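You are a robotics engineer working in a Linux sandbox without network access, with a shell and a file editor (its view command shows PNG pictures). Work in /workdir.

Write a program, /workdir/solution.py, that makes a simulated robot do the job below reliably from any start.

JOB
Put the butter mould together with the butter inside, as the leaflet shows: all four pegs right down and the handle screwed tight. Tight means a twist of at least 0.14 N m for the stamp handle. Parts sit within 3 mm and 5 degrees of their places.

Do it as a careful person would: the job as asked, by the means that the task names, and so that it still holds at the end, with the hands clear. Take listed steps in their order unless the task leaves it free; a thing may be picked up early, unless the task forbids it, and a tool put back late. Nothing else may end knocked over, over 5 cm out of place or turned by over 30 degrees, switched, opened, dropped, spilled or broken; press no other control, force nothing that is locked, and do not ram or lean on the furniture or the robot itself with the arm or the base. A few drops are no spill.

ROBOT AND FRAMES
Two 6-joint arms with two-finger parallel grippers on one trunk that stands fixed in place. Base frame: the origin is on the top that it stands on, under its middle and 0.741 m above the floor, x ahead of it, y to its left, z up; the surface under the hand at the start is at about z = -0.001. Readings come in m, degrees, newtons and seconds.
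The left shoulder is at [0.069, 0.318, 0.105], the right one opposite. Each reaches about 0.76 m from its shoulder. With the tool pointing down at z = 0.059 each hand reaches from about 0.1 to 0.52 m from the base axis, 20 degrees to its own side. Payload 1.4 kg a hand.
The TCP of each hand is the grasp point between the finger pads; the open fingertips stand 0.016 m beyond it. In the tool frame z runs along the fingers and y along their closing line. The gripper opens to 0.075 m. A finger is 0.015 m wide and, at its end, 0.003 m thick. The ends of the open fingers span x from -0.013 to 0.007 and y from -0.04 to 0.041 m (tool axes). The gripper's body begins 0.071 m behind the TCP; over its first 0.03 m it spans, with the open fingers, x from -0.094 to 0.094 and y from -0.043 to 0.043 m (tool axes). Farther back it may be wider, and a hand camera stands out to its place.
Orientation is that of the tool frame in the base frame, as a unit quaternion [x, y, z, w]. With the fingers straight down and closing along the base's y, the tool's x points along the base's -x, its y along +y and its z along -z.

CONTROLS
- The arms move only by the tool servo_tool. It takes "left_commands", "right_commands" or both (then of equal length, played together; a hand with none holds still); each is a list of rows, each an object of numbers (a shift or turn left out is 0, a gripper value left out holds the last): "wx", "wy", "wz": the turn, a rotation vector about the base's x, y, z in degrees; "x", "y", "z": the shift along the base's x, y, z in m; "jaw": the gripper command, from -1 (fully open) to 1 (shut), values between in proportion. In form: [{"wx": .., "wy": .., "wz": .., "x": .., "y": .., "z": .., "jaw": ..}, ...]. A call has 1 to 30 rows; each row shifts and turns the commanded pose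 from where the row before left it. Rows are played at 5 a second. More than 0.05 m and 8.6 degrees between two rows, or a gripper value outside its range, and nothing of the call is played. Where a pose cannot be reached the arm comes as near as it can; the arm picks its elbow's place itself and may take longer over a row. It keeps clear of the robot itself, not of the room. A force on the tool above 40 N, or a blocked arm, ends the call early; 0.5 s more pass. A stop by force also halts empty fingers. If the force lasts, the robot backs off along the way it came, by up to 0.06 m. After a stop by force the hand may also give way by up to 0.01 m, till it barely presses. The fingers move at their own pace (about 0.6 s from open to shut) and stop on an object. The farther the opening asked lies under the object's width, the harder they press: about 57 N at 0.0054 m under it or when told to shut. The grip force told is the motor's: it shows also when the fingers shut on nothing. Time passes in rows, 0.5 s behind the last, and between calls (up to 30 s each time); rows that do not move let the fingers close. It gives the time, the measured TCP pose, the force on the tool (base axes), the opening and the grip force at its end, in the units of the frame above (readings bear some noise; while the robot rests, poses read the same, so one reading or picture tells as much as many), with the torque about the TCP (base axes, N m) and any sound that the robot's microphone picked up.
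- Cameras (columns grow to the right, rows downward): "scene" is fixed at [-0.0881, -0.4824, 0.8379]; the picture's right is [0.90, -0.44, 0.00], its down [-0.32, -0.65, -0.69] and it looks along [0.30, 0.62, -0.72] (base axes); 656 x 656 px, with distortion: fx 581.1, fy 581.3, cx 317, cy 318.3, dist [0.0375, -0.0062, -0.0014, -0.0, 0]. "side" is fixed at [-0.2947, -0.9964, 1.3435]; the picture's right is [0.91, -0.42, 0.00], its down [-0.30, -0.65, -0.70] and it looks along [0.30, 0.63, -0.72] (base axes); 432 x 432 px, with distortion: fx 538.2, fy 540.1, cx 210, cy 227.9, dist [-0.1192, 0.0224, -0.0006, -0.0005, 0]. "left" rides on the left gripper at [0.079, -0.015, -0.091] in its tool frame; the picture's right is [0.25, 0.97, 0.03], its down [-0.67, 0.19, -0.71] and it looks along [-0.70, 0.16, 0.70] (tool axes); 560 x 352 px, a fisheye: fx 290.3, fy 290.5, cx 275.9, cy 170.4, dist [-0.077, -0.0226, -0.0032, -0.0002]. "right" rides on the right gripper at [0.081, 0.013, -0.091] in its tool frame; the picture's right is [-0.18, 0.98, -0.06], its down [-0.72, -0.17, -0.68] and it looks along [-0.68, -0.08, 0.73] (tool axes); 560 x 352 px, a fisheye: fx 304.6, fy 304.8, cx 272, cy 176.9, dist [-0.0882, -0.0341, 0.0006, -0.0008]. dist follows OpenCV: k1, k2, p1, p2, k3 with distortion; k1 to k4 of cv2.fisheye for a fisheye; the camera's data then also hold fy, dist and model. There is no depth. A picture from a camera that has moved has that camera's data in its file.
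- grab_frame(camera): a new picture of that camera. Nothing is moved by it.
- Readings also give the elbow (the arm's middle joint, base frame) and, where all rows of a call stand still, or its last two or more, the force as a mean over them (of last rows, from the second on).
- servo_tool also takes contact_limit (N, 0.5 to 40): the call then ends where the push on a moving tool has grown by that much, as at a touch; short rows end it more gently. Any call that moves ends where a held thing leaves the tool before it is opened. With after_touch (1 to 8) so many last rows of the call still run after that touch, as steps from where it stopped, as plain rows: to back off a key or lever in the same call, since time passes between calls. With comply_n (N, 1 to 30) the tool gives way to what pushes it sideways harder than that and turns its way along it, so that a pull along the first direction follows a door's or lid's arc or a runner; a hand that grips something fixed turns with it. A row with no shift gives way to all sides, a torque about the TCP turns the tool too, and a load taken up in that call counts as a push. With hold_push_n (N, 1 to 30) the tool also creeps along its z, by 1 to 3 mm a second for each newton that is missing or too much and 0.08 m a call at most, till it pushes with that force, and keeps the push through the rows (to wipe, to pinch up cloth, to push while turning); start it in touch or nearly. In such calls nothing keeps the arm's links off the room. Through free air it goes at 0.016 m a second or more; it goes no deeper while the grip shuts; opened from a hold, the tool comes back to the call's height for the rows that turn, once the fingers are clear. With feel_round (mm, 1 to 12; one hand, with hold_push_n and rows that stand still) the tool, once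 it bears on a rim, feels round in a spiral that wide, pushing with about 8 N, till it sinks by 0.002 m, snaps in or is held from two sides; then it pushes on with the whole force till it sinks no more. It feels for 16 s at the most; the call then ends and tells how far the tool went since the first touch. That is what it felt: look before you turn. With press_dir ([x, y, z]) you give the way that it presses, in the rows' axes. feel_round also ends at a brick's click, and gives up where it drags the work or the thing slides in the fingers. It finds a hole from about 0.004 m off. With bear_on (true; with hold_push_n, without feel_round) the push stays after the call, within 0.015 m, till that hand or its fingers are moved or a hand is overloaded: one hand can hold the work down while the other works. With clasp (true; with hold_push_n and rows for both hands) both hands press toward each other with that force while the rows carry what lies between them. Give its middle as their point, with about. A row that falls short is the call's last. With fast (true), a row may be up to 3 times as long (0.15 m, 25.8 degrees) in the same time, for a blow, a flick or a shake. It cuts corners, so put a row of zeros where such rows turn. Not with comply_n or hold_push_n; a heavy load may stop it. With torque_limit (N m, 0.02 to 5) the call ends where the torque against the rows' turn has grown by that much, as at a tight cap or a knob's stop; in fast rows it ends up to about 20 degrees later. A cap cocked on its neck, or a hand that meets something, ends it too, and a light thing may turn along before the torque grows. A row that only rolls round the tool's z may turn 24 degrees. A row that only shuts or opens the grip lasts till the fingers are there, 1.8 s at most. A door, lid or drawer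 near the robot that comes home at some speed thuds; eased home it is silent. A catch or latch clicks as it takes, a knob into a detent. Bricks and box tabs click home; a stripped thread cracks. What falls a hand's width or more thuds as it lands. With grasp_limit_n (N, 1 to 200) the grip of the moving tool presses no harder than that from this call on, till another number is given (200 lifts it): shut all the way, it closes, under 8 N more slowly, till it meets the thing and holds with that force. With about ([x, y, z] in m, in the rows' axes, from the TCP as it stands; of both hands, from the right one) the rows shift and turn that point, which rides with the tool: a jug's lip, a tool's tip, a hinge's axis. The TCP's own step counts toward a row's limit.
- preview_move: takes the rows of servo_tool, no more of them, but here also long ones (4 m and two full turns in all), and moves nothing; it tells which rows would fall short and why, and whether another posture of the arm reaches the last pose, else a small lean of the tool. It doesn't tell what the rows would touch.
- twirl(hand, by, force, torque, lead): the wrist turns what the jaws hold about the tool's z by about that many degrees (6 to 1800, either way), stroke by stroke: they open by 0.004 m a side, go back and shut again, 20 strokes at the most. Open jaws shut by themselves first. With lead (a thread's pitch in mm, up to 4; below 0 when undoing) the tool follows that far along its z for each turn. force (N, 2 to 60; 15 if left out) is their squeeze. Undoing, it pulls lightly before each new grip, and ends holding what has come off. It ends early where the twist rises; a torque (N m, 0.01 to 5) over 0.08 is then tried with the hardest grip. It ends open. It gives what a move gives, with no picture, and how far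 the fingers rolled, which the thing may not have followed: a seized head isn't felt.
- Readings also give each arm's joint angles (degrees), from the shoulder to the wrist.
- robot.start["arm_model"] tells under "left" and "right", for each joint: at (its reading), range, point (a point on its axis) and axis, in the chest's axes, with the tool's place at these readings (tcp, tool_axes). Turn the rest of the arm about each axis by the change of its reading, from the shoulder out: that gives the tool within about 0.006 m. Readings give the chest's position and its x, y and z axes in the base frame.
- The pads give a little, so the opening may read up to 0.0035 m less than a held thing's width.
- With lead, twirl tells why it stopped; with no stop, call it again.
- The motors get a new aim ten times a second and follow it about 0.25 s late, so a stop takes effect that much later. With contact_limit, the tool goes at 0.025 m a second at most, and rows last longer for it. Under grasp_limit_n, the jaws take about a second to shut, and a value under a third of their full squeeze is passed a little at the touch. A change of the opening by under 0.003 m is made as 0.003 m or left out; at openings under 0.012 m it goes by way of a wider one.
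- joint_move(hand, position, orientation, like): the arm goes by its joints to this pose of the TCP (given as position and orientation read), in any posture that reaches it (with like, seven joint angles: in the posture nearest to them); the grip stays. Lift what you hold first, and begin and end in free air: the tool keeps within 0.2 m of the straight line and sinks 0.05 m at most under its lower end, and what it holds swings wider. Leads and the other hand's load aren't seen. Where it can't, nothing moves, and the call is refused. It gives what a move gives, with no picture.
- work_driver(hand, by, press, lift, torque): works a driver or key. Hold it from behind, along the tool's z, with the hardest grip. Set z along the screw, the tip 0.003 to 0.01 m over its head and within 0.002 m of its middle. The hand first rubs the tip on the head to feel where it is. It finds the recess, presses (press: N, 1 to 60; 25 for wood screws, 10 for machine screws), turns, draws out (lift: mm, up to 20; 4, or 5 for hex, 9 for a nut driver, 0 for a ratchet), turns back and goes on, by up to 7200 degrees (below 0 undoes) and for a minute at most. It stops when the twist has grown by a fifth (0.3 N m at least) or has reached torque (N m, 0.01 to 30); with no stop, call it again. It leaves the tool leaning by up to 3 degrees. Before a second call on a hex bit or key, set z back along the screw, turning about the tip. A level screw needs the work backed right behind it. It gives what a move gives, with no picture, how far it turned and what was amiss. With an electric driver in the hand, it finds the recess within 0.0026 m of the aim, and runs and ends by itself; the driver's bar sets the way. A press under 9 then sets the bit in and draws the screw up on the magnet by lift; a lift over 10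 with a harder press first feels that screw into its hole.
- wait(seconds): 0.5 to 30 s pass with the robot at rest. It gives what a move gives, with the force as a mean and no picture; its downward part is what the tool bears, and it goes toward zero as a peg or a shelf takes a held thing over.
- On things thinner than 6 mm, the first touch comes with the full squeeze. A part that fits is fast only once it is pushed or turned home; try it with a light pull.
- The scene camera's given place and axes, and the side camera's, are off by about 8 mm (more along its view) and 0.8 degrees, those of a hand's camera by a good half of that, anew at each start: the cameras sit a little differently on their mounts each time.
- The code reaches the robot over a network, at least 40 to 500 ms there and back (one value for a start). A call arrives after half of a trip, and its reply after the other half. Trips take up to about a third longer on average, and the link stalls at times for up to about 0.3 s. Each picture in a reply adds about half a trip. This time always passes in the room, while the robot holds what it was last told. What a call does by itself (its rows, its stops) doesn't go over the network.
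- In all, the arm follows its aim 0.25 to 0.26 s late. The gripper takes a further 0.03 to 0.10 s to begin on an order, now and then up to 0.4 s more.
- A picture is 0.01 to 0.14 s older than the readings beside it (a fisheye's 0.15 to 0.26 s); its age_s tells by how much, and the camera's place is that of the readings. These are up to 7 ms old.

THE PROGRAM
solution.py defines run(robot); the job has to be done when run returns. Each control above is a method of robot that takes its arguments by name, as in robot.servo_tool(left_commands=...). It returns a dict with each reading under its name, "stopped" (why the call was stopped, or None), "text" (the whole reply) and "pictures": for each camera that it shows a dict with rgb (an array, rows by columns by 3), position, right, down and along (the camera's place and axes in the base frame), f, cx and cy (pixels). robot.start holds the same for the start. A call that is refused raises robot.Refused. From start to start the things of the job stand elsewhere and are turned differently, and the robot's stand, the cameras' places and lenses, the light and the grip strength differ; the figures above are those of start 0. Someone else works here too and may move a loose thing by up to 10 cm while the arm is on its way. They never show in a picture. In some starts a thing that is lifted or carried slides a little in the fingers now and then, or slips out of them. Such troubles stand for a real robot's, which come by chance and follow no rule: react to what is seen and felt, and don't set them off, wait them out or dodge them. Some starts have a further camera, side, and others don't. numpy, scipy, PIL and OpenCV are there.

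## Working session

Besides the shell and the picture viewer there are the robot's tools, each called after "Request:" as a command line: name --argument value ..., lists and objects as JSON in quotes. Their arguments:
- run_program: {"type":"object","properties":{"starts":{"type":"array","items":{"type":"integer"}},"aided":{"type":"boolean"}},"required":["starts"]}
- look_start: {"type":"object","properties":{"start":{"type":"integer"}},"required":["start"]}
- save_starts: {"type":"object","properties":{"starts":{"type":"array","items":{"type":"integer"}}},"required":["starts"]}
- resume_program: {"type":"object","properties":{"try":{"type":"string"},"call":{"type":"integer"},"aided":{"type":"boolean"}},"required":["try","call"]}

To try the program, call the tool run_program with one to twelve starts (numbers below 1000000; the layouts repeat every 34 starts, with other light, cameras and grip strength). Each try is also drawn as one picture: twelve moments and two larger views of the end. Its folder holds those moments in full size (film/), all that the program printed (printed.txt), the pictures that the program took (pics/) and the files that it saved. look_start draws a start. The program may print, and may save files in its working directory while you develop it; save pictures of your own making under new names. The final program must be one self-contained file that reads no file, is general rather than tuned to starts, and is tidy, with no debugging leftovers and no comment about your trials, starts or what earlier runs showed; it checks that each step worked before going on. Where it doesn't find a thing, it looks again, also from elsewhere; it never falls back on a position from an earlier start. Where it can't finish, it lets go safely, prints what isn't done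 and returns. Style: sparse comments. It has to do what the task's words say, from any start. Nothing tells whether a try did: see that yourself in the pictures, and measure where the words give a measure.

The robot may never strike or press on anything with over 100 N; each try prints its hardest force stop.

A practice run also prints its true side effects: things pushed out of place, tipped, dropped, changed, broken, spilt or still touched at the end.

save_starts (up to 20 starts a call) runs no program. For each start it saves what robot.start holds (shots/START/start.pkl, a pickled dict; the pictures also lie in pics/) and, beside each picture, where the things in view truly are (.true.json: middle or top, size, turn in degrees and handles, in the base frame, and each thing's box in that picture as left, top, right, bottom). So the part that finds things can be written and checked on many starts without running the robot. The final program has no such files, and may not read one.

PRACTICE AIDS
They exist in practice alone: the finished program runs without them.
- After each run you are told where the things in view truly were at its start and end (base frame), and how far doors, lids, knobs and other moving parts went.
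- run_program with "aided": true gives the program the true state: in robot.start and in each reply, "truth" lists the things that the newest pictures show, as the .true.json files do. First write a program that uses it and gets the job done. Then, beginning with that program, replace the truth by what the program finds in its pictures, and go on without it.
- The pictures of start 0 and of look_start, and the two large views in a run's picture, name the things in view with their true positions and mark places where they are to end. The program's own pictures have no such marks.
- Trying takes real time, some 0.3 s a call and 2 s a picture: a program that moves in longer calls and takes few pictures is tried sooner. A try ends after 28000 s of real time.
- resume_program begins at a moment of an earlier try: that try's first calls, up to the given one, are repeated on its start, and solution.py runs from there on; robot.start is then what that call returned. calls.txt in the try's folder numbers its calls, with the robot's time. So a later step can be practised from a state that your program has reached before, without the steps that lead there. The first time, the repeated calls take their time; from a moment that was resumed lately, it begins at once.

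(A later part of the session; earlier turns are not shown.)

```bash
cd /workdir && ls && cp -r src src_025 && wc src/* && cat src/a_geom.py src/b_shapes.py
```

```text
a.txt
b.txt
build.py
cal.pkl
col.pkl
d0.txt
d1.txt
dev.py
dry.py
dryall.sh
dv.sh
e1.py
e19.py
e2.py
e20.py
e21.py
e22.py
e3.py
ed.py
edit1.py
edit2.py
edit3.py
edit4.py
edit5.py
edit6.py
edit7.py
edit8.py
edit9.py
hist.py
kin0.py
lay.py
look.py
mont.py
mv.py
par.pkl
pics
pk.py
runs
shots
show.py
sm.sh
solution.py
src
src_015
src_016
src_018
src_019
src_022
start0
t1.py
t10.py
t11.py
t12.py
t13.py
t14.py
t14b.py
t15.py
t15b.py
t16.py
t17.py
t18.py
t19.py
t2.py
t20.py
t21.py
t22.py
t23.py
t24.py
t25.py
t26.py
t27.py
t28.py
t29.py
t3.py
t30.py
t31.py
t32.py
t33.py
t34.py
t35.py
t36.py
t37.py
t38.py
t39.py
t4.py
t40.py
t41.py
t42.py
t43.py
t44.py
t45.py
t46.py
t47.py
t48.py
t49.py
t5.py
t50.py
t51.py
t52.py
t6.py
t7.py
t8.py
t9.py
tr.py
tr2.py
why.py
x10.py
x11.py
x12.py
x13.py
   207    973   7657 src/a_geom.py
    58    489   3327 src/b_shapes.py
    99    718   5113 src/c_fit.py
    68    453   2814 src/d_kin.py
   323   2128  16421 src/e_arm.py
   214   1203  10162 src/g_scene.py
   104    771   6250 src/h_search.py
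   276   1767  14737 src/i_survey.py
   254   2098  14962 src/k_plan.py
    47    138   2838 src/kin.py
   521   2764  25282 src/m_job.py
   160    811   7020 src/z_dev.py
  2331  14313 116583 total
"""Assembles the butter mould. Lengths are in mm and angles in degrees unless named otherwise."""
import contextlib
import itertools

import cv2
import numpy as np
from scipy.optimize import least_squares, linear_sum_assignment
from scipy.spatial import ConvexHull
from scipy.spatial.transform import Rotation

X, Y, Z = np.eye(3)
RAD = np.pi / 180
HANDS = ("left", "right")


# ---------------------------------------------------------------- geometry

def rot(v):
    return cv2.Rodrigues(np.asarray(v, float) * RAD)[0]


def rotvec(R):
    return Rotation.from_matrix(R).as_rotvec() / RAD


def pose(p=(0, 0, 0), R=None):
    T = np.eye(4)
    T[:3, 3] = p
    if R is not None:
        T[:3, :3] = R
    return T


def turn(v):
    return pose(R=rot(v))


def flat(x, y, z, yaw):
    return pose((x, y, z), rot(Z * yaw))


def inv(T):
    return pose(-T[:3, 3] @ T[:3, :3], T[:3, :3].T)


def apply(T, points):
    return np.asarray(points, float) @ T[:3, :3].T + T[:3, 3]


def twist(d):
    return pose(d[:3], rot(d[3:]))


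def offset(A, B):
    """Shift and turn that lead from pose A to pose B, in the axes of A."""
    D = inv(A) @ B
    return np.r_[D[:3, 3], rotvec(D[:3, :3])]


def norm(v):
    return np.linalg.norm(v, axis=-1)


def unit(v):
    return v / np.maximum(norm(v), 1e-12)[..., None]


def heading(v):
    return np.arctan2(v[1], v[0]) / RAD


def angle(a, b):
    return np.arccos(np.clip(unit(a) @ unit(b), -1, 1)) / RAD


class Solid:
    """Convex hull of some points, with its face planes and its edges."""

    def __init__(self, points, paint=None):
        self.points = points = np.asarray(points, float)
        self.paint = paint
        hull = ConvexHull(points)
        self.planes = np.unique(hull.equations.round(6), axis=0)
        ends, sides = [], []
        for i, around in enumerate(hull.neighbors):
            for k, j in enumerate(around):
                if i < j and hull.equations[i, :3] @ hull.equations[j, :3] < 1 - 1e-7:
                    ends.append(np.delete(hull.simplices[i], k))
                    sides.append(hull.equations[[i, j], :3])
        self.ends, self.sides = np.array(ends), np.array(sides)
        self.centre = (points.min(0) + points.max(0)) / 2
        self.radius = norm(points - self.centre).max()

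    def distance(self, points):
        return (points @ self.planes[:, :3].T + self.planes[:, 3]).max(-1)

    def hides(self, eye, points, grow):
        rays = points - eye
        hidden = norm(np.cross(unit(rays), self.centre - eye)) < self.radius + max(grow, 0)
        if hidden.any():
            slope = rays[hidden] @ self.planes[:, :3].T + 1e-12
            t = (grow - self.planes[:, :3] @ eye - self.planes[:, 3]) / slope
            enter = np.where(slope < 0, t, 0).max(1).clip(0)
            hidden[hidden] = enter < np.where(slope > 0, t, 1).min(1).clip(None, 1)
        return hidden


def box(x, y, z, paint=None):
    x, y = [(-a, a) if np.isscalar(a) else a for a in (x, y)]
    return Solid(list(itertools.product(x, y, z)), paint)


def ring(radius, z, x=0, count=24):
    a = np.arange(count) * 2 * np.pi / count
    return np.c_[x + radius * np.cos(a), radius * np.sin(a), np.full(count, z)]


def lathe(profile, paint=None):
    return Solid(np.vstack([ring(r, z) for r, z in profile]), paint)


class Shape:
    """A rigid thing: convex solids, and marks (closed outlines drawn on upward faces)."""

    def __init__(self, solids, marks=()):
        self.solids = solids
        self.ends = np.vstack([s.points[s.ends] for s in solids]
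                              + [np.stack([m, np.roll(m, 1, 0)], 1) for m in marks])
        self.sides = np.vstack([s.sides for s in solids] + [np.tile(Z, (len(m), 2, 1)) for m in marks])
        bend = (self.sides[:, 0] * self.sides[:, 1]).sum(1)
        self.mark = bend > 1 - 1e-9
        self.sharp = (bend < 0.5) | self.mark
        self.points = np.vstack([s.points for s in solids])
        self.centre = (self.points.min(0) + self.points.max(0)) / 2
        self.radius = norm(self.points - self.centre).max()
        rim = np.vstack([self.points, self.ends.mean(1)])
        self.outposts = rim[np.unique((rim / 12).round(), axis=0, return_index=True)[1]]

    def distance(self, points):
        return np.min([s.distance(points) for s in self.solids], 0)

    def gap(self, points):
        """Like distance, but closer to the truth round corners."""
        boxes = [norm(points - points.clip(s.points.min(0), s.points.max(0))) for s in self.solids]
        planes = [s.distance(points) for s in self.solids]
        return np.where(np.greater(planes, 0), np.maximum(boxes, planes), planes).min(0)

    def hides(self, eye, points, grow):
        return np.any([s.hides(eye, points, grow) for s in self.solids], 0)

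    def edges(self, eye, step):
        """Points on the edges seen from eye, step radians apart: place, normal, whether on an outline."""
        a, b = self.ends[:, 0], self.ends[:, 1]
        front = np.einsum("eki,ei->ek", self.sides, eye - a) > 0
        outline = front[:, 0] != front[:, 1]
        span = norm(unit(a - eye) - unit(b - eye)) * (outline | front[:, 0] & self.sharp)
        total = np.cumsum(span)
        at = np.arange(step / 2, total[-1], step)
        e = np.searchsorted(total, at)
        points = b[e] + (a - b)[e] * ((total[e] - at) / span[e])[:, None]
        u, v = self.sides[e, 0], self.sides[e, 1]
        normals = unit(np.cross(points - eye, (b - a)[e]))
        normals *= np.where((normals * (u + v)).sum(1) < 0, -1, 1)[:, None]
        past = unit(u - v) * 0.3
        seam = np.minimum(self.distance(points + past), self.distance(points - past)) < -0.01
        keep = ~seam & ~self.hides(eye, points, -0.05)
        return points[keep], normals[keep], outline[e][keep], e[keep]


class Picture:
    def __init__(self, data):
        self.rgb = np.asarray(data["rgb"], np.uint8)
        axes = Rotation.from_matrix(np.c_[data["right"], data["down"], data["along"]]).as_matrix()
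        self.pose = pose(np.asarray(data["position"]) * 1000, axes)
        self.f = data["f"]
        self.scale = np.array([data["f"], data.get("fy", data["f"])])
        self.middle = np.array([data["cx"], data["cy"]])
        self.dist = np.asarray(data.get("dist", np.zeros(5)), float)
        self.fisheye = data.get("model") == "fisheye"
        self.smooth = cv2.GaussianBlur(self.rgb.astype(np.float32), (0, 0), 0.6)

    def project(self, points):
        """Pixels of points in the camera's axes, and which of them lie in the picture."""
        x, y, z = np.moveaxis(points, -1, 0)
        r = np.hypot(x, y) + 1e-9
        theta = np.arctan2(r, z)
        k = self.dist
        if self.fisheye:
            s = theta * np.polyval([*k[::-1], 1], np.minimum(theta, 1.15) ** 2) / r
            u, v = x * s, y * s
        else:
            x, y = x / np.maximum(z, 1e-6), y / np.maximum(z, 1e-6)
            r2 = np.minimum(x * x + y * y, 4)
            s = 1 + r2 * (k[0] + r2 * (k[1] + r2 * k[4]))
            u = x * s + 2 * k[2] * x * y + k[3] * (r2 + 2 * x * x)
            v = y * s + 2 * k[3] * x * y + k[2] * (r2 + 2 * y * y)
        uv = np.stack([u, v], -1) * self.scale + self.middle
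        size = np.array(self.rgb.shape[1::-1])
        inside = (theta < 1.08) & (uv > 1).all(-1) & (uv < size - 2).all(-1)
        if self.fisheye:
            inside &= norm(uv - self.middle) < 0.49 * size[0]
        return uv, inside

    def sample(self, image, points):
        uv, inside = self.project(points)
        values = cv2.remap(image, uv.astype(np.float32), None, cv2.INTER_LINEAR, borderMode=cv2.BORDER_REPLICATE)
        return values, inside


# ---------------------------------------------------------------- the things' shapes

def finger(side):
    def section(z, back, inner, outer):
        return [(x, side * y, z) for x in (5.7, back) for y in (inner, outer)]

    kink = section(-11.1, -29.7, 0.92, 7.62)
    return Shape([Solid(section(15.15, 5.5, -0.6, 2.7) + section(12.95, -7.5, -0.47, 3.11) + kink),
                  Solid(kink + section(-48.5, -64.4, 3.1, 23.2) + section(-64, -78.7, 4.0, 23.2))])


def tenon(side):
    return Solid([(side * x, y, z) for x, cut in ((55, 0), (84.3, 0), (89, 2.3))
                  for y in (cut - 6.9, 6.9 - cut) for z in (20.2 + cut, 43.9 - cut)], "pale")


def pat(x, y, z, r):
    corner = unit(np.array([v for v in itertools.product((0, 1.0), repeat=3) if max(v)])) * r + (x - r, y - r, z - r)
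    return Solid(np.vstack([corner * s + Z * z for s in itertools.product(SIGNS, repeat=3)]), "pale")


def page(x, up, wide, high):
    """Corners of a rectangle on the leaflet."""
    return apply(pose((0, -96, 3), rot(X * 62.1)), [(x + a * wide, up + b * high, 0) for a in SIGNS for b in SIGNS])


SIGNS = (-1, 1)
FINGERS = {side: finger(side) for side in SIGNS}
PAD = np.array([-3.0, 0, 6])
PALM = Shape([box((-94, 8), 66, (-110, -61))])
STAND = Shape([lathe([(52, 0), (52, 38), (34, 80)]), Solid(np.vstack([ring(28, 70), ring(36, 600, -190)]))]
              + [Solid(pat(48, 122, 48, 47).points + (60, s * 300, -19)) for s in SIGNS])
PLATES = ("long side", "end piece")
SLOTS = (("end piece", -78, 6), ("end piece", -26, 6), ("long side", 26, 7), ("long side", 78, 7))
SHAPES = {
    "board": Shape([box(129.6, 74.6, (4.8, 20), "pale"), box(54.7, 28.4, (20, 30), "pale")]
                   + [box(50, (s * 45, s * 53.8), (20, 31.5), "pale") for s in SIGNS]),
    "rack": Shape([box(60, 99.5, (1, 9.8), "dark")]
                  + [box(49.7, (y + s * (t + 0.2), y + s * (t + 8)), (9.8, 21.5), "dark")
                     for _, y, t in SLOTS for s in SIGNS]),
    "peg holder": Shape([box(90, 25, (1, 35.7), "pale")]),
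    "long side": Shape([box(55, 6.9, (0.2, 63.8), "pale"), tenon(1), tenon(-1)],
                       [ring(3.5, 43.9, s * 75.6) for s in SIGNS]),
    "end piece": Shape([box(62, 6, z, "red") for z in ((0.2, 19.3), (45, 64))]
                       + [box(x, 6, (19.3, 45), "red") for x in (28.7, (44.3, 62), (-62, -44.3))]),
    "peg": Shape([lathe([(6.9, 30), (6.9, 64.9), (4.9, 68)], "dark"), lathe([(1.9, 0), (3.3, 5), (3.3, 30)], "dark")]),
    "butter": Shape([pat(51.9, 26, 22, 5.5)]),
    "stamp": Shape([box(53.5, 27.8, (0.5, 14.7), "red"), lathe([(5.9, 14.7), (5.9, 27.3), (4.5, 31.8)], "pale")]),
    "handle": Shape([lathe([(14.1, 0.3), (13.8, 3), (12.6, 19.6)], "pale"),
                     lathe([(12.6, 19.6), (16.55, 27.7), (17.5, 37.3), (16, 46), (10, 50.7)], "pale")]),
    "tile": Shape([box(70, 42, (1, 8), "white")]),
    "leaflet": Shape([Solid(np.vstack([page(0, 151.5, 210, 151.5) + Y * y for y in (0, 3)]), "paper")]),
    "jar": Shape([lathe([(55.5, 0), (55.5, 121)], "paper"), lathe([(57, 121), (57, 137)], "brown")]),
}
PRINTS = [page(*picture) for picture in ((-152, 220, 32, 16), (-52, 222, 28, 22), (48, 218, 32, 20), (-150, 122, 34, 22),
                                         (-52, 132, 28, 22), (45, 112, 32, 14), (-100, 50, 38, 26), (101, 48, 58, 34))]
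```

```bash
cd /workdir && cat src/d_kin.py src/e_arm.py
```

```text
# ---------------------------------------------------------------- the arms' kinematics
# Joints, alike for both arms: swing, shoulder, elbow, wrist pitch, wrist lean, roll. At zero the tool points down.

DOWN = np.diag([-1.0, 1.0, -1.0])
FOOT = {"left": np.array([60.0, 300, 105]), "right": np.array([60.0, -300, 105])}
AXES = np.array([Z, Y, Y, Y, X, Z])
LINKS = np.array([[20, 0, 0], [0, 0, 264], [245, 0, 60], [0, 0, -74], [0, 0, 0], [-44, 0, -166.3]])
MASSES = np.array([0, 1.3, 1.0, 0.45, 0.35, 0.8])
LOW = np.array([-140, -80, -69, -176, -86, -116.0])
HIGH = np.array([140, 116, 83, -3.5, 86, 116.0])


def spin(axis, degrees):
    K = np.cross(np.eye(3), axis)
    a = np.asarray(degrees)[..., None, None] * RAD
    return np.eye(3) + np.sin(a) * K + (1 - np.cos(a)) * (K @ K)


def skeleton(hand, q):
    """The poses of the links' far ends, for any array of joint angles."""
    R, p = np.eye(3), FOOT[hand]
    links = np.zeros(q.shape + (4, 4))
    for i in range(6):
        R = R @ spin(AXES[i], q[..., i])
        p = p + R @ LINKS[i]
        links[..., i, :3, :3], links[..., i, :3, 3], links[..., i, 3, 3] = R, p, 1
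    return links


def forward(hand, q):
    return skeleton(hand, q)[..., 5, :, :] @ pose(R=DOWN)


def outreach(hand, q):
    """How far the wrist stands out from the axis of the swing."""
    return skeleton(hand, q * (0, 1, 1, 1, 1, 1))[..., 3, 0, 3] - FOOT[hand][0]


def joint_lines(hand, q):
    """Each joint's place and axis, and the middle of the link that it carries."""
    links = skeleton(hand, q)
    spans, axes = [np.einsum("...ij,...j->...i", links[..., :3, :3], v) for v in (LINKS, AXES)]
    return links[..., :3, 3] - spans, axes, links[..., :3, 3] - spans / 2


def weight_torques(hand, q):
    places, axes, middles = joint_lines(hand, q)
    beyond = np.triu(np.tile(MASSES, (6, 1)))
    moment = beyond @ middles - beyond.sum(1)[:, None] * places
    return (np.cross(moment, -9.81e-3 * Z) * axes).sum(-1)


def inverse(hand, T):
    R = T[..., :3, :3] @ DOWN
    wrist = T[..., :3, 3] - R @ LINKS[5] - FOOT[hand]
    swing = np.arctan2(wrist[..., 1], wrist[..., 0])
    R = spin(Z, -swing / RAD) @ R
    pitch = np.arctan2(R[..., 0, 2], R[..., 2, 2])
    lean = -np.arcsin(R[..., 1, 2].clip(-1, 1))
    roll = np.arctan2(R[..., 1, 0], R[..., 1, 1])
    out = norm(wrist[..., :2]) - LINKS[3, 2] * np.sin(pitch) - LINKS[0, 0]
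    up = wrist[..., 2] - LINKS[3, 2] * np.cos(pitch)
    a, b, c = norm(LINKS[1]), norm(LINKS[2]), np.hypot(out, up)
    shoulder = np.arctan2(out, up) - np.arccos(np.clip((a * a + c * c - b * b) / (2 * a * c), -1, 1))
    elbow = np.arccos(np.clip((c * c - a * a - b * b) / (2 * a * b), -1, 1)) - np.arctan2(LINKS[2, 0], LINKS[2, 2])
    return np.stack([swing, shoulder, elbow, pitch - shoulder - elbow, lean, roll], -1) / RAD


# ---------------------------------------------------------------- one arm

LAG = np.array([0.4, 0.95, 0.9, 0.75, 0.75, 0.65])  # a moving joint trails its command by this much
BREAKAWAY = np.array([0.5, 1.0, 1.0, 0.85, 0.8, 0.6])
PLAY = np.array([0.17, 0.06, 0.02, 0.02, 0.05, 0.04])
MOST_LEAD = np.array([1, 1, 1, 5, 5, 2])
STIFFNESS = np.array([80, 80, 80, 10, 10, 10]) * RAD
TUCKED = np.array([0, -14, -14, -8, 0, 0.0])
REST = np.array([0, 25.4, -16.3, -8.4, 0, 0])  # the posture in which the position reads true

# An arm's errors by row: joint zeros, sag per N m, sine and cosine terms, foot, tool, reading at rest.
ERROR_MEAN = np.array([[0, 0, 0, 0, 0, 0], [0, 0.03, 0.02, 0.23, 0.05, 0], [0, 0, 0, 0, 0, 0], [0, 0, 0, 0, 0, 0],
                       [0, 0, 5, 0, -0.5, 0], [0, 0, 0, 0, 0, 0], [0, 0, -5, 0, 0, 0]])
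ERROR_SPREAD = np.array([[1, 1.5, 1.5, 4, 4, 4], [0, 0.05, 0.05, 0.15, 0.15, 0], [0.7] * 6, [0.7] * 6,
                         [2, 2, 6, 0.5, 0.6, 0], [0.6, 0.6, 0.6, 0.2, 0.2, 0.2], [2, 2, 6, 0, 0, 0]])

# Balls (x, y, z, radius) that cover a finger, the rest of the hand, and the links by their number.
FINGER_BALLS = np.array([(2.5, 1, 12, 3), (-5.5, 1.5, 10, 3), (1, 2.5, 2, 4.5), (-12, 3, 2, 4), (0, 4, -11, 5.5),
                         (-21, 4, -7, 4.5), (-30, 6, -17, 6), (-3, 8, -30, 9), (-41, 9, -31, 9), (-55, 13, -48, 12),
                         (-85, 13, -60, 12), (-6, 13, -56, 12), (-30, 13, -52, 12)])
HAND_BALLS = np.array([(x, y, -84, 25) for x in (-18, -70) for y in (-40, 0, 40)]
                      + [(-44, 0, -115, 36), (-44, 0, -160, 38), (10, 0, -118, 14), (45, 0, -110, 16)])
LINK_BALLS = [(3, (68, 0, 0), 46), (3, (0, 0, 74), 48), (2, (-70, 0, 0), 42), (2, (-140, 0, 0), 42),
              (2, (-200, 0, -10), 50), (1, (0, 0, 0), 52), (1, (0, 0, -70), 42), (1, (0, 0, -130), 36),
              (1, (0, 0, -190), 40), (0, (0, 0, 0), 48), (0, (-20, 0, -60), 48)]


class Trouble(Exception):
    pass


class Lost(Trouble):
    def __init__(self, thing):
        super().__init__(f"the {thing.kind} is not where it was")
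        self.thing = thing


def true_pose(hand, errors, q):
    zero, sag, sine, cosine, foot, tool, _ = errors
    q = q + zero + sag * weight_torques(hand, q) + sine * np.sin(q * RAD) + cosine * (np.cos(q * RAD) - 1)
    return pose(FOOT[hand]) @ twist(foot) @ pose(-FOOT[hand]) @ forward(hand, q) @ twist(tool)


def reading_shift(hand, errors):
    return (true_pose(hand, errors, REST) - forward(hand, REST))[:3, 3] + errors[6, :3]


class Arm:
    """Poses are in the base frame, shifted so that the table's top is at z = 0."""

    def __init__(self, robot, hand):
        self.robot, self.hand = robot, hand
        self.outward = 1 if hand == "left" else -1
        self.parking = TUCKED + (65 * self.outward, 0, 0, 0, 0, 0)
        self.errors = ERROR_MEAN
        self.slack = pose()  # what the latest picture adds to the model
        self.way = np.zeros(6)  # where each joint stands in its play
        self.doubt = np.full(6, 0.1)  # variance of the command as it is known here
        self.shy = 5.0  # how far it keeps from the robot's body
        self.load = self.grip_width = 0.0
        self.held = self.grasp = self.mount = None
        self.blind = 0  # how many pictures in a row have not shown what is held
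        self.note(robot.start)
        self.command = self.read

    def note(self, reply):
        self.reply = reply
        position, orientation, width = [reply[f"{self.hand}_{name}"] for name in ("position", "orientation", "width")]
        self.read = pose(np.multiply(position, 1000), Rotation.from_quat(orientation).as_matrix())
        self.width, self.torque = width * 1000, reply[f"{self.hand}_torque"][2]
        self.squeeze = reply[f"{self.hand}_grasp_force"]
        self.shift = reading_shift(self.hand, self.errors)
        self.motors = self.angles(self.read)

    def angles(self, read):
        return inverse(self.hand, pose(-self.shift) @ read)

    @property
    def q(self):
        return self.motors - PLAY * self.way

    def place(self, q):
        return self.slack @ true_pose(self.hand, self.errors, q)

    def world(self):
        return self.place(self.q)

    def solve(self, T):
        zero = self.errors[0]
        q = inverse(self.hand, T) - zero
        for _ in range(3):
            q = inverse(self.hand, T @ np.linalg.inv(self.place(q)) @ forward(self.hand, q + zero)) - zero
        return q

    def reading(self, q):
        return pose(self.shift) @ forward(self.hand, q)

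    def spare(self, q):
        """How far the joints are from their ends. The controller checks them for the pose as read, too."""
        both = np.array([q, inverse(self.hand, self.reading(q))])
        return np.minimum(both - LOW, HIGH - both).min(0)

    def bounded(self, q):
        ends = LOW - (1, 1, 4, 1, 1, 1), HIGH + 1
        return self.angles(forward(self.hand, inverse(self.hand, self.reading(np.clip(q, *ends))).clip(*ends)))

    def reach(self, T):
        """Like solve, but leans the tool outward or draws it inward where the wrist or the elbow is at its end."""
        T, tip = T.copy(), self.held.T[:3, 3] if self.held else PAD
        q = self.solve(T)
        pinned = ((q[..., 1:2] + 30) / 12).clip(0, 1)  # close to the foot, the tip cannot keep its place
        for _ in range(12):
            elbow, wrist = (0.5 - self.spare(q)[..., 2:4]).clip(0, 20).T
            if max(elbow.max(), wrist.max()) < 0.3:
                break
            swing, before = spin(Z, q[..., 0]), T[..., :3, :3] @ tip
            T[..., :3, :3] = swing @ spin(Y, -0.6 * wrist) @ spin(Z, -q[..., 0]) @ T[..., :3, :3]
            T[..., :3, 3] += pinned * (before - T[..., :3, :3] @ tip) + swing[..., 0] * (elbow * np.sign(q[..., 2]))[..., None]
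            q = self.solve(T)
        return q

    def jacobian(self, tip):
        """Motion of a point of the tool for one degree of each joint."""
        places, axes, _ = joint_lines(self.hand, self.q + self.errors[0])
        return np.vstack([np.cross(axes, apply(self.world(), tip) - places).T * RAD, axes.T])

    def strain(self, force):
        """How far the command has to lead the joints for the tool to exert a force."""
        return force @ self.jacobian(PAD)[:3] / RAD / 1000 / STIFFNESS

    def balls(self, q, width):
        fingers = [(FINGER_BALLS + (0, width / 2, 0, 0)) * (1, side, 1, 1) for side in SIGNS]
        local = np.vstack(fingers + [HAND_BALLS, np.r_[apply(self.mount, -8 * Z), 20]])
        tool = self.place(q)
        links = skeleton(self.hand, q + self.errors[0])
        centres = [local[:, :3] @ tool[:, :3, :3].swapaxes(1, 2) + tool[:, None, :3, 3]]
        centres += [(links[:, i, :3] @ np.r_[at, 1])[:, None] for i, at, _ in LINK_BALLS]
        return np.concatenate(centres, 1), np.r_[local[:, 3], [r for *_, r in LINK_BALLS]]

    def own_room(self, q, centres, radii):
        """How far the arm's balls are from the stand and from its own links. The controller also shuns the feet."""
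        hand = slice(0, -len(LINK_BALLS))
        links = norm(centres[:, hand, None] - centres[:, None, -5:]) - radii[hand, None] - radii[-5:]
        stand = STAND.distance(centres[:, :-2]) - radii[:-2]
        feet = norm(self.reading(q)[:, None, :3, 3] - list(FOOT.values())) - 102
        return np.min([links.min((1, 2)), stand.min(1), feet.min(1)], 0) - self.shy

    def cargo(self):
        return apply(self.held.T, self.held.shape.outposts) if self.held else None

    def calibrate(self, sightings, board, spread):
        """Fits the errors to tool poses seen from the board. Returns the board's pose and their misfits."""
        reads, ways, seen, weights = [np.array(a) for a in zip(*sightings)]

        def unpack(x):
            return ERROR_MEAN + ERROR_SPREAD * x[3:].reshape(-1, 6), board @ flat(*x[:2] * spread, 0, x[2] * spread / 5)

        def misfit(x):
            errors, placed = unpack(x)
            q = inverse(self.hand, pose(-reading_shift(self.hand, errors)) @ reads) - PLAY * ways
            D = np.linalg.inv(placed @ seen) @ true_pose(self.hand, errors, q)
            return np.r_[np.einsum("nij,nj->ni", weights, np.c_[D[:, :3, 3], rotvec(D[:, :3, :3])]).ravel(), x]

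        result = least_squares(misfit, np.zeros(3 + ERROR_MEAN.size), method="lm", ftol=1e-3)
        self.errors, board = unpack(result.x)
        self.slack = pose()
        self.note(self.reply)
        return board, norm(result.fun[:6 * len(reads)].reshape(-1, 6))

    def servo(self, rows, **options):
        before = self.motors
        self.note(self.robot.servo_tool(**{f"{self.hand}_commands": rows}, **options))
        self.way = (self.way + (self.motors - before) / 0.17).clip(-1, 1)
        done = not self.reply["stopped"] and "short" not in self.reply["text"]
        if "robot's body" in self.reply["text"]:
            self.shy += np.clip(self.own_room(self.q[None], *self.balls(self.q[None], self.width))[0] + 4, 0, 20)
        if not done:
            self.command, self.doubt = self.read, np.full(6, 0.1 if self.reply["stopped"] else 4.0)
            if not self.reply["stopped"]:
                self.reset()
        if self.held and (self.width < self.grip_width / 2 or self.squeeze < 1):
            raise Lost(self.let_go())
        return done

    def reset(self):
        """A row that fell short leaves the command unknown. A move by the joints sets it anew."""
        with contextlib.suppress(self.robot.Refused):
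            place = {name: self.reply[f"{self.hand}_{name}"] for name in ("position", "orientation")}
            self.note(self.robot.joint_move(hand=self.hand, **place))
            self.doubt = np.full(6, 0.3)

    def play(self, joints, **options):
        """Commands these joint angles, a row each. Tells whether all were played."""
        rows, poses = [], [self.command]
        for T in self.reading(self.bounded(joints)):
            step = np.r_[T[:3, 3] - poses[-1][:3, 3], rotvec(T[:3, :3] @ poses[-1][:3, :3].T)]
            count = int(max(norm(step[:3]) / 48, norm(step[3:]) / 8.4)) + 1
            step /= count
            for rest in range(count - 1, -1, -1):
                rows.append(dict(zip(("x", "y", "z", "wx", "wy", "wz"), np.r_[step[:3] / 1000, step[3:]].tolist())))
                poses.append(pose(T[:3, 3] - rest * step[:3], rot(-rest * step[3:]) @ T[:3, :3]))
        for first in range(0, len(rows), 30):
            self.command = poses[min(first + 30, len(rows))]
            if not self.servo(rows[first:first + 30], **options):
                return False
        return True

    def follow(self, path, pace=30.0, free=True, urge=0.0, **options):
        """Moves through joint angles at pace mm a row, leading each joint by its friction."""
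        corners = np.vstack([self.q, path])
        tools = forward(self.hand, corners)
        steps = []
        for a, b, A, B in zip(corners, corners[1:], tools, tools[1:]):
            d = offset(A, B)
            count = int(max(norm(d[:3]), 4.2 * norm(d[3:]), 4.2 * abs(b - a).max()) / pace) + 1
            steps += list(np.linspace(a, b, count + 1)[1:])
        anchor, lead, run, joints = corners[0], np.zeros(6), np.zeros(6), []
        for q in self.bounded(steps):
            moved = (q - anchor) * (abs(q - anchor) > 0.12)
            run = np.where(moved * run < 0, 0, run) + moved
            anchor, lead = anchor + moved, np.sign(run) * (LAG + PLAY)
            joints += [q + lead] if joints else [corners[0] + lead, q + lead]
        carry = self.strain(Z * self.load)
        if not self.play(np.array(joints + joints[-1:]) + carry + urge, **options):
            return False
        self.way = np.where(abs(run) > 0.8, np.sign(run), self.way)
        if free and self.q[2] > -40:
            most = 0.4 + 2 * np.sqrt(self.doubt)
            surplus = (self.angles(self.command) - self.motors - np.sign(run) * LAG - carry).clip(-most, most)
            gain = self.doubt / (self.doubt + 0.06) * (abs(run) > 1.1 + most)
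            self.command = self.reading(self.angles(self.command) - gain * surplus)
            self.doubt = self.doubt * (1 - gain) + 0.001
            self.surplus = surplus * (gain > 0)  #DEV
        return True

    def line(self, goal, pace=6.0, free=True):
        start = self.world()
        d = offset(start, goal)
        shares = np.linspace(0, 1, int(max(norm(d[:3]), 3 * norm(d[3:])) / pace * 1.1) + 2)[1:]
        return self.follow(self.reach(np.array([start @ twist(d * s) for s in shares])), 1.5 * pace, free)

    def push(self, goal, pace, patience):
        """Works toward a pose in touch with things. Joints that fall behind are led farther."""
        start, urge = self.world(), np.zeros(6)
        d, way = offset(start, goal), unit((goal - start)[:3, 3])
        for share in np.linspace(0, 1, int(norm(d[:3]) / pace) + 2)[1:]:
            aim = start @ twist(d * share)
            q = self.solve(aim)
            for _ in range(patience):
                if not self.follow([q], 3, False, urge):
                    return False
                urge = (urge + 0.8 * (q - self.q) * (abs(q - self.q) > 0.3)).clip(-MOST_LEAD, MOST_LEAD)
                log("  push", self.miss(aim, PAD), urge, self.reply[self.hand + "_force"])  #DEV
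                if (aim - self.world())[:3, 3] @ way < 2.2:
                    break
            else:
                return False
        return True

    def dip(self, tip, depth):
        """The turn of the shoulder that lowers a point of the tool. One joint alone moves it smoothly."""
        return np.eye(6)[1] * depth / -self.jacobian(tip)[2, 1]

    def step(self, change, urge=0.0):
        """Turns some joints by a little. The others are left unstrained, so that their friction holds them."""
        way = np.sign(change)
        aim = np.where(way != 0, self.q + change + way * (BREAKAWAY + PLAY), self.motors)
        aim = aim + self.strain(Z * self.load) + urge
        return self.play(np.array([(self.angles(self.command) + aim) / 2, aim, aim, aim]))

    def relax(self):
        self.step(np.zeros(6))

    def miss(self, goal, tip):
        T = self.world()
        return np.r_[apply(goal, tip) - apply(T, tip), rotvec(goal[:3, :3] @ T[:3, :3].T)]

    def settle(self, goal, tolerance, tip=(0, 0, 0), axes=np.eye(3), tries=8):
        """Brings a point of the tool within a tolerance along and about some axes, moving as few joints as will do."""
        scale = np.kron(np.eye(2), axes.T) / np.asarray(tolerance, float)[:, None]
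        urge = np.zeros(6)
        for _ in range(tries):
            miss, J = scale @ self.miss(goal, tip), scale @ self.jacobian(tip)
            if abs(miss).max() < 1:
                return True
            options, spare = [], self.spare(self.q).clip(0)
            ends = np.where(self.q < (LOW + HIGH) / 2, (-spare, HIGH - self.q), (LOW - self.q, spare))
            for chosen in list(itertools.product((0, 1), repeat=6))[1:]:
                A = J * chosen
                change = np.linalg.solve(A.T @ A + 0.02 * np.eye(6), A.T @ miss)
                change = change.clip(*ends) * chosen
                options.append((norm(miss - A @ change) ** 2 + 0.15 ** 2 * (A * A).sum(), change))
            before, change = self.q, min(options, key=lambda option: option[0])[1]
            if not self.step(change, urge):
                break
            short = before + change - self.q
            urge = (urge + 0.5 * short * (abs(short) > 0.25)).clip(-0.7, 0.7)
        return abs(scale @ self.miss(goal, tip)).max() < 1

    def open(self, width=75.0, rows=2, **options):
        self.servo([{"jaw": float(np.clip(1 - width / 37.5, -1, 1))}] * rows, **options)

    def grip(self, force=200, width=0.0):
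        self.open(width, 4, grasp_limit_n=force)
        self.grip_width = self.width

    def grip_softly(self, width):
        """The opening bounds the squeeze, since the force limit may be passed at the touch."""
        wide = min(self.width, width + 12)
        for under in (2, 2.6, 3.2, 4):
            self.open(wide)
            self.grip(5, width - under)
            log("soft", self.width, self.squeeze)  #DEV
            if self.squeeze > 3.4:
                return

    def let_go(self):
        part, self.held, self.load, self.blind = self.held, None, 0.0, 0
        if part and part.parent is self:
            part.rest(None, part.world())
        return part
```

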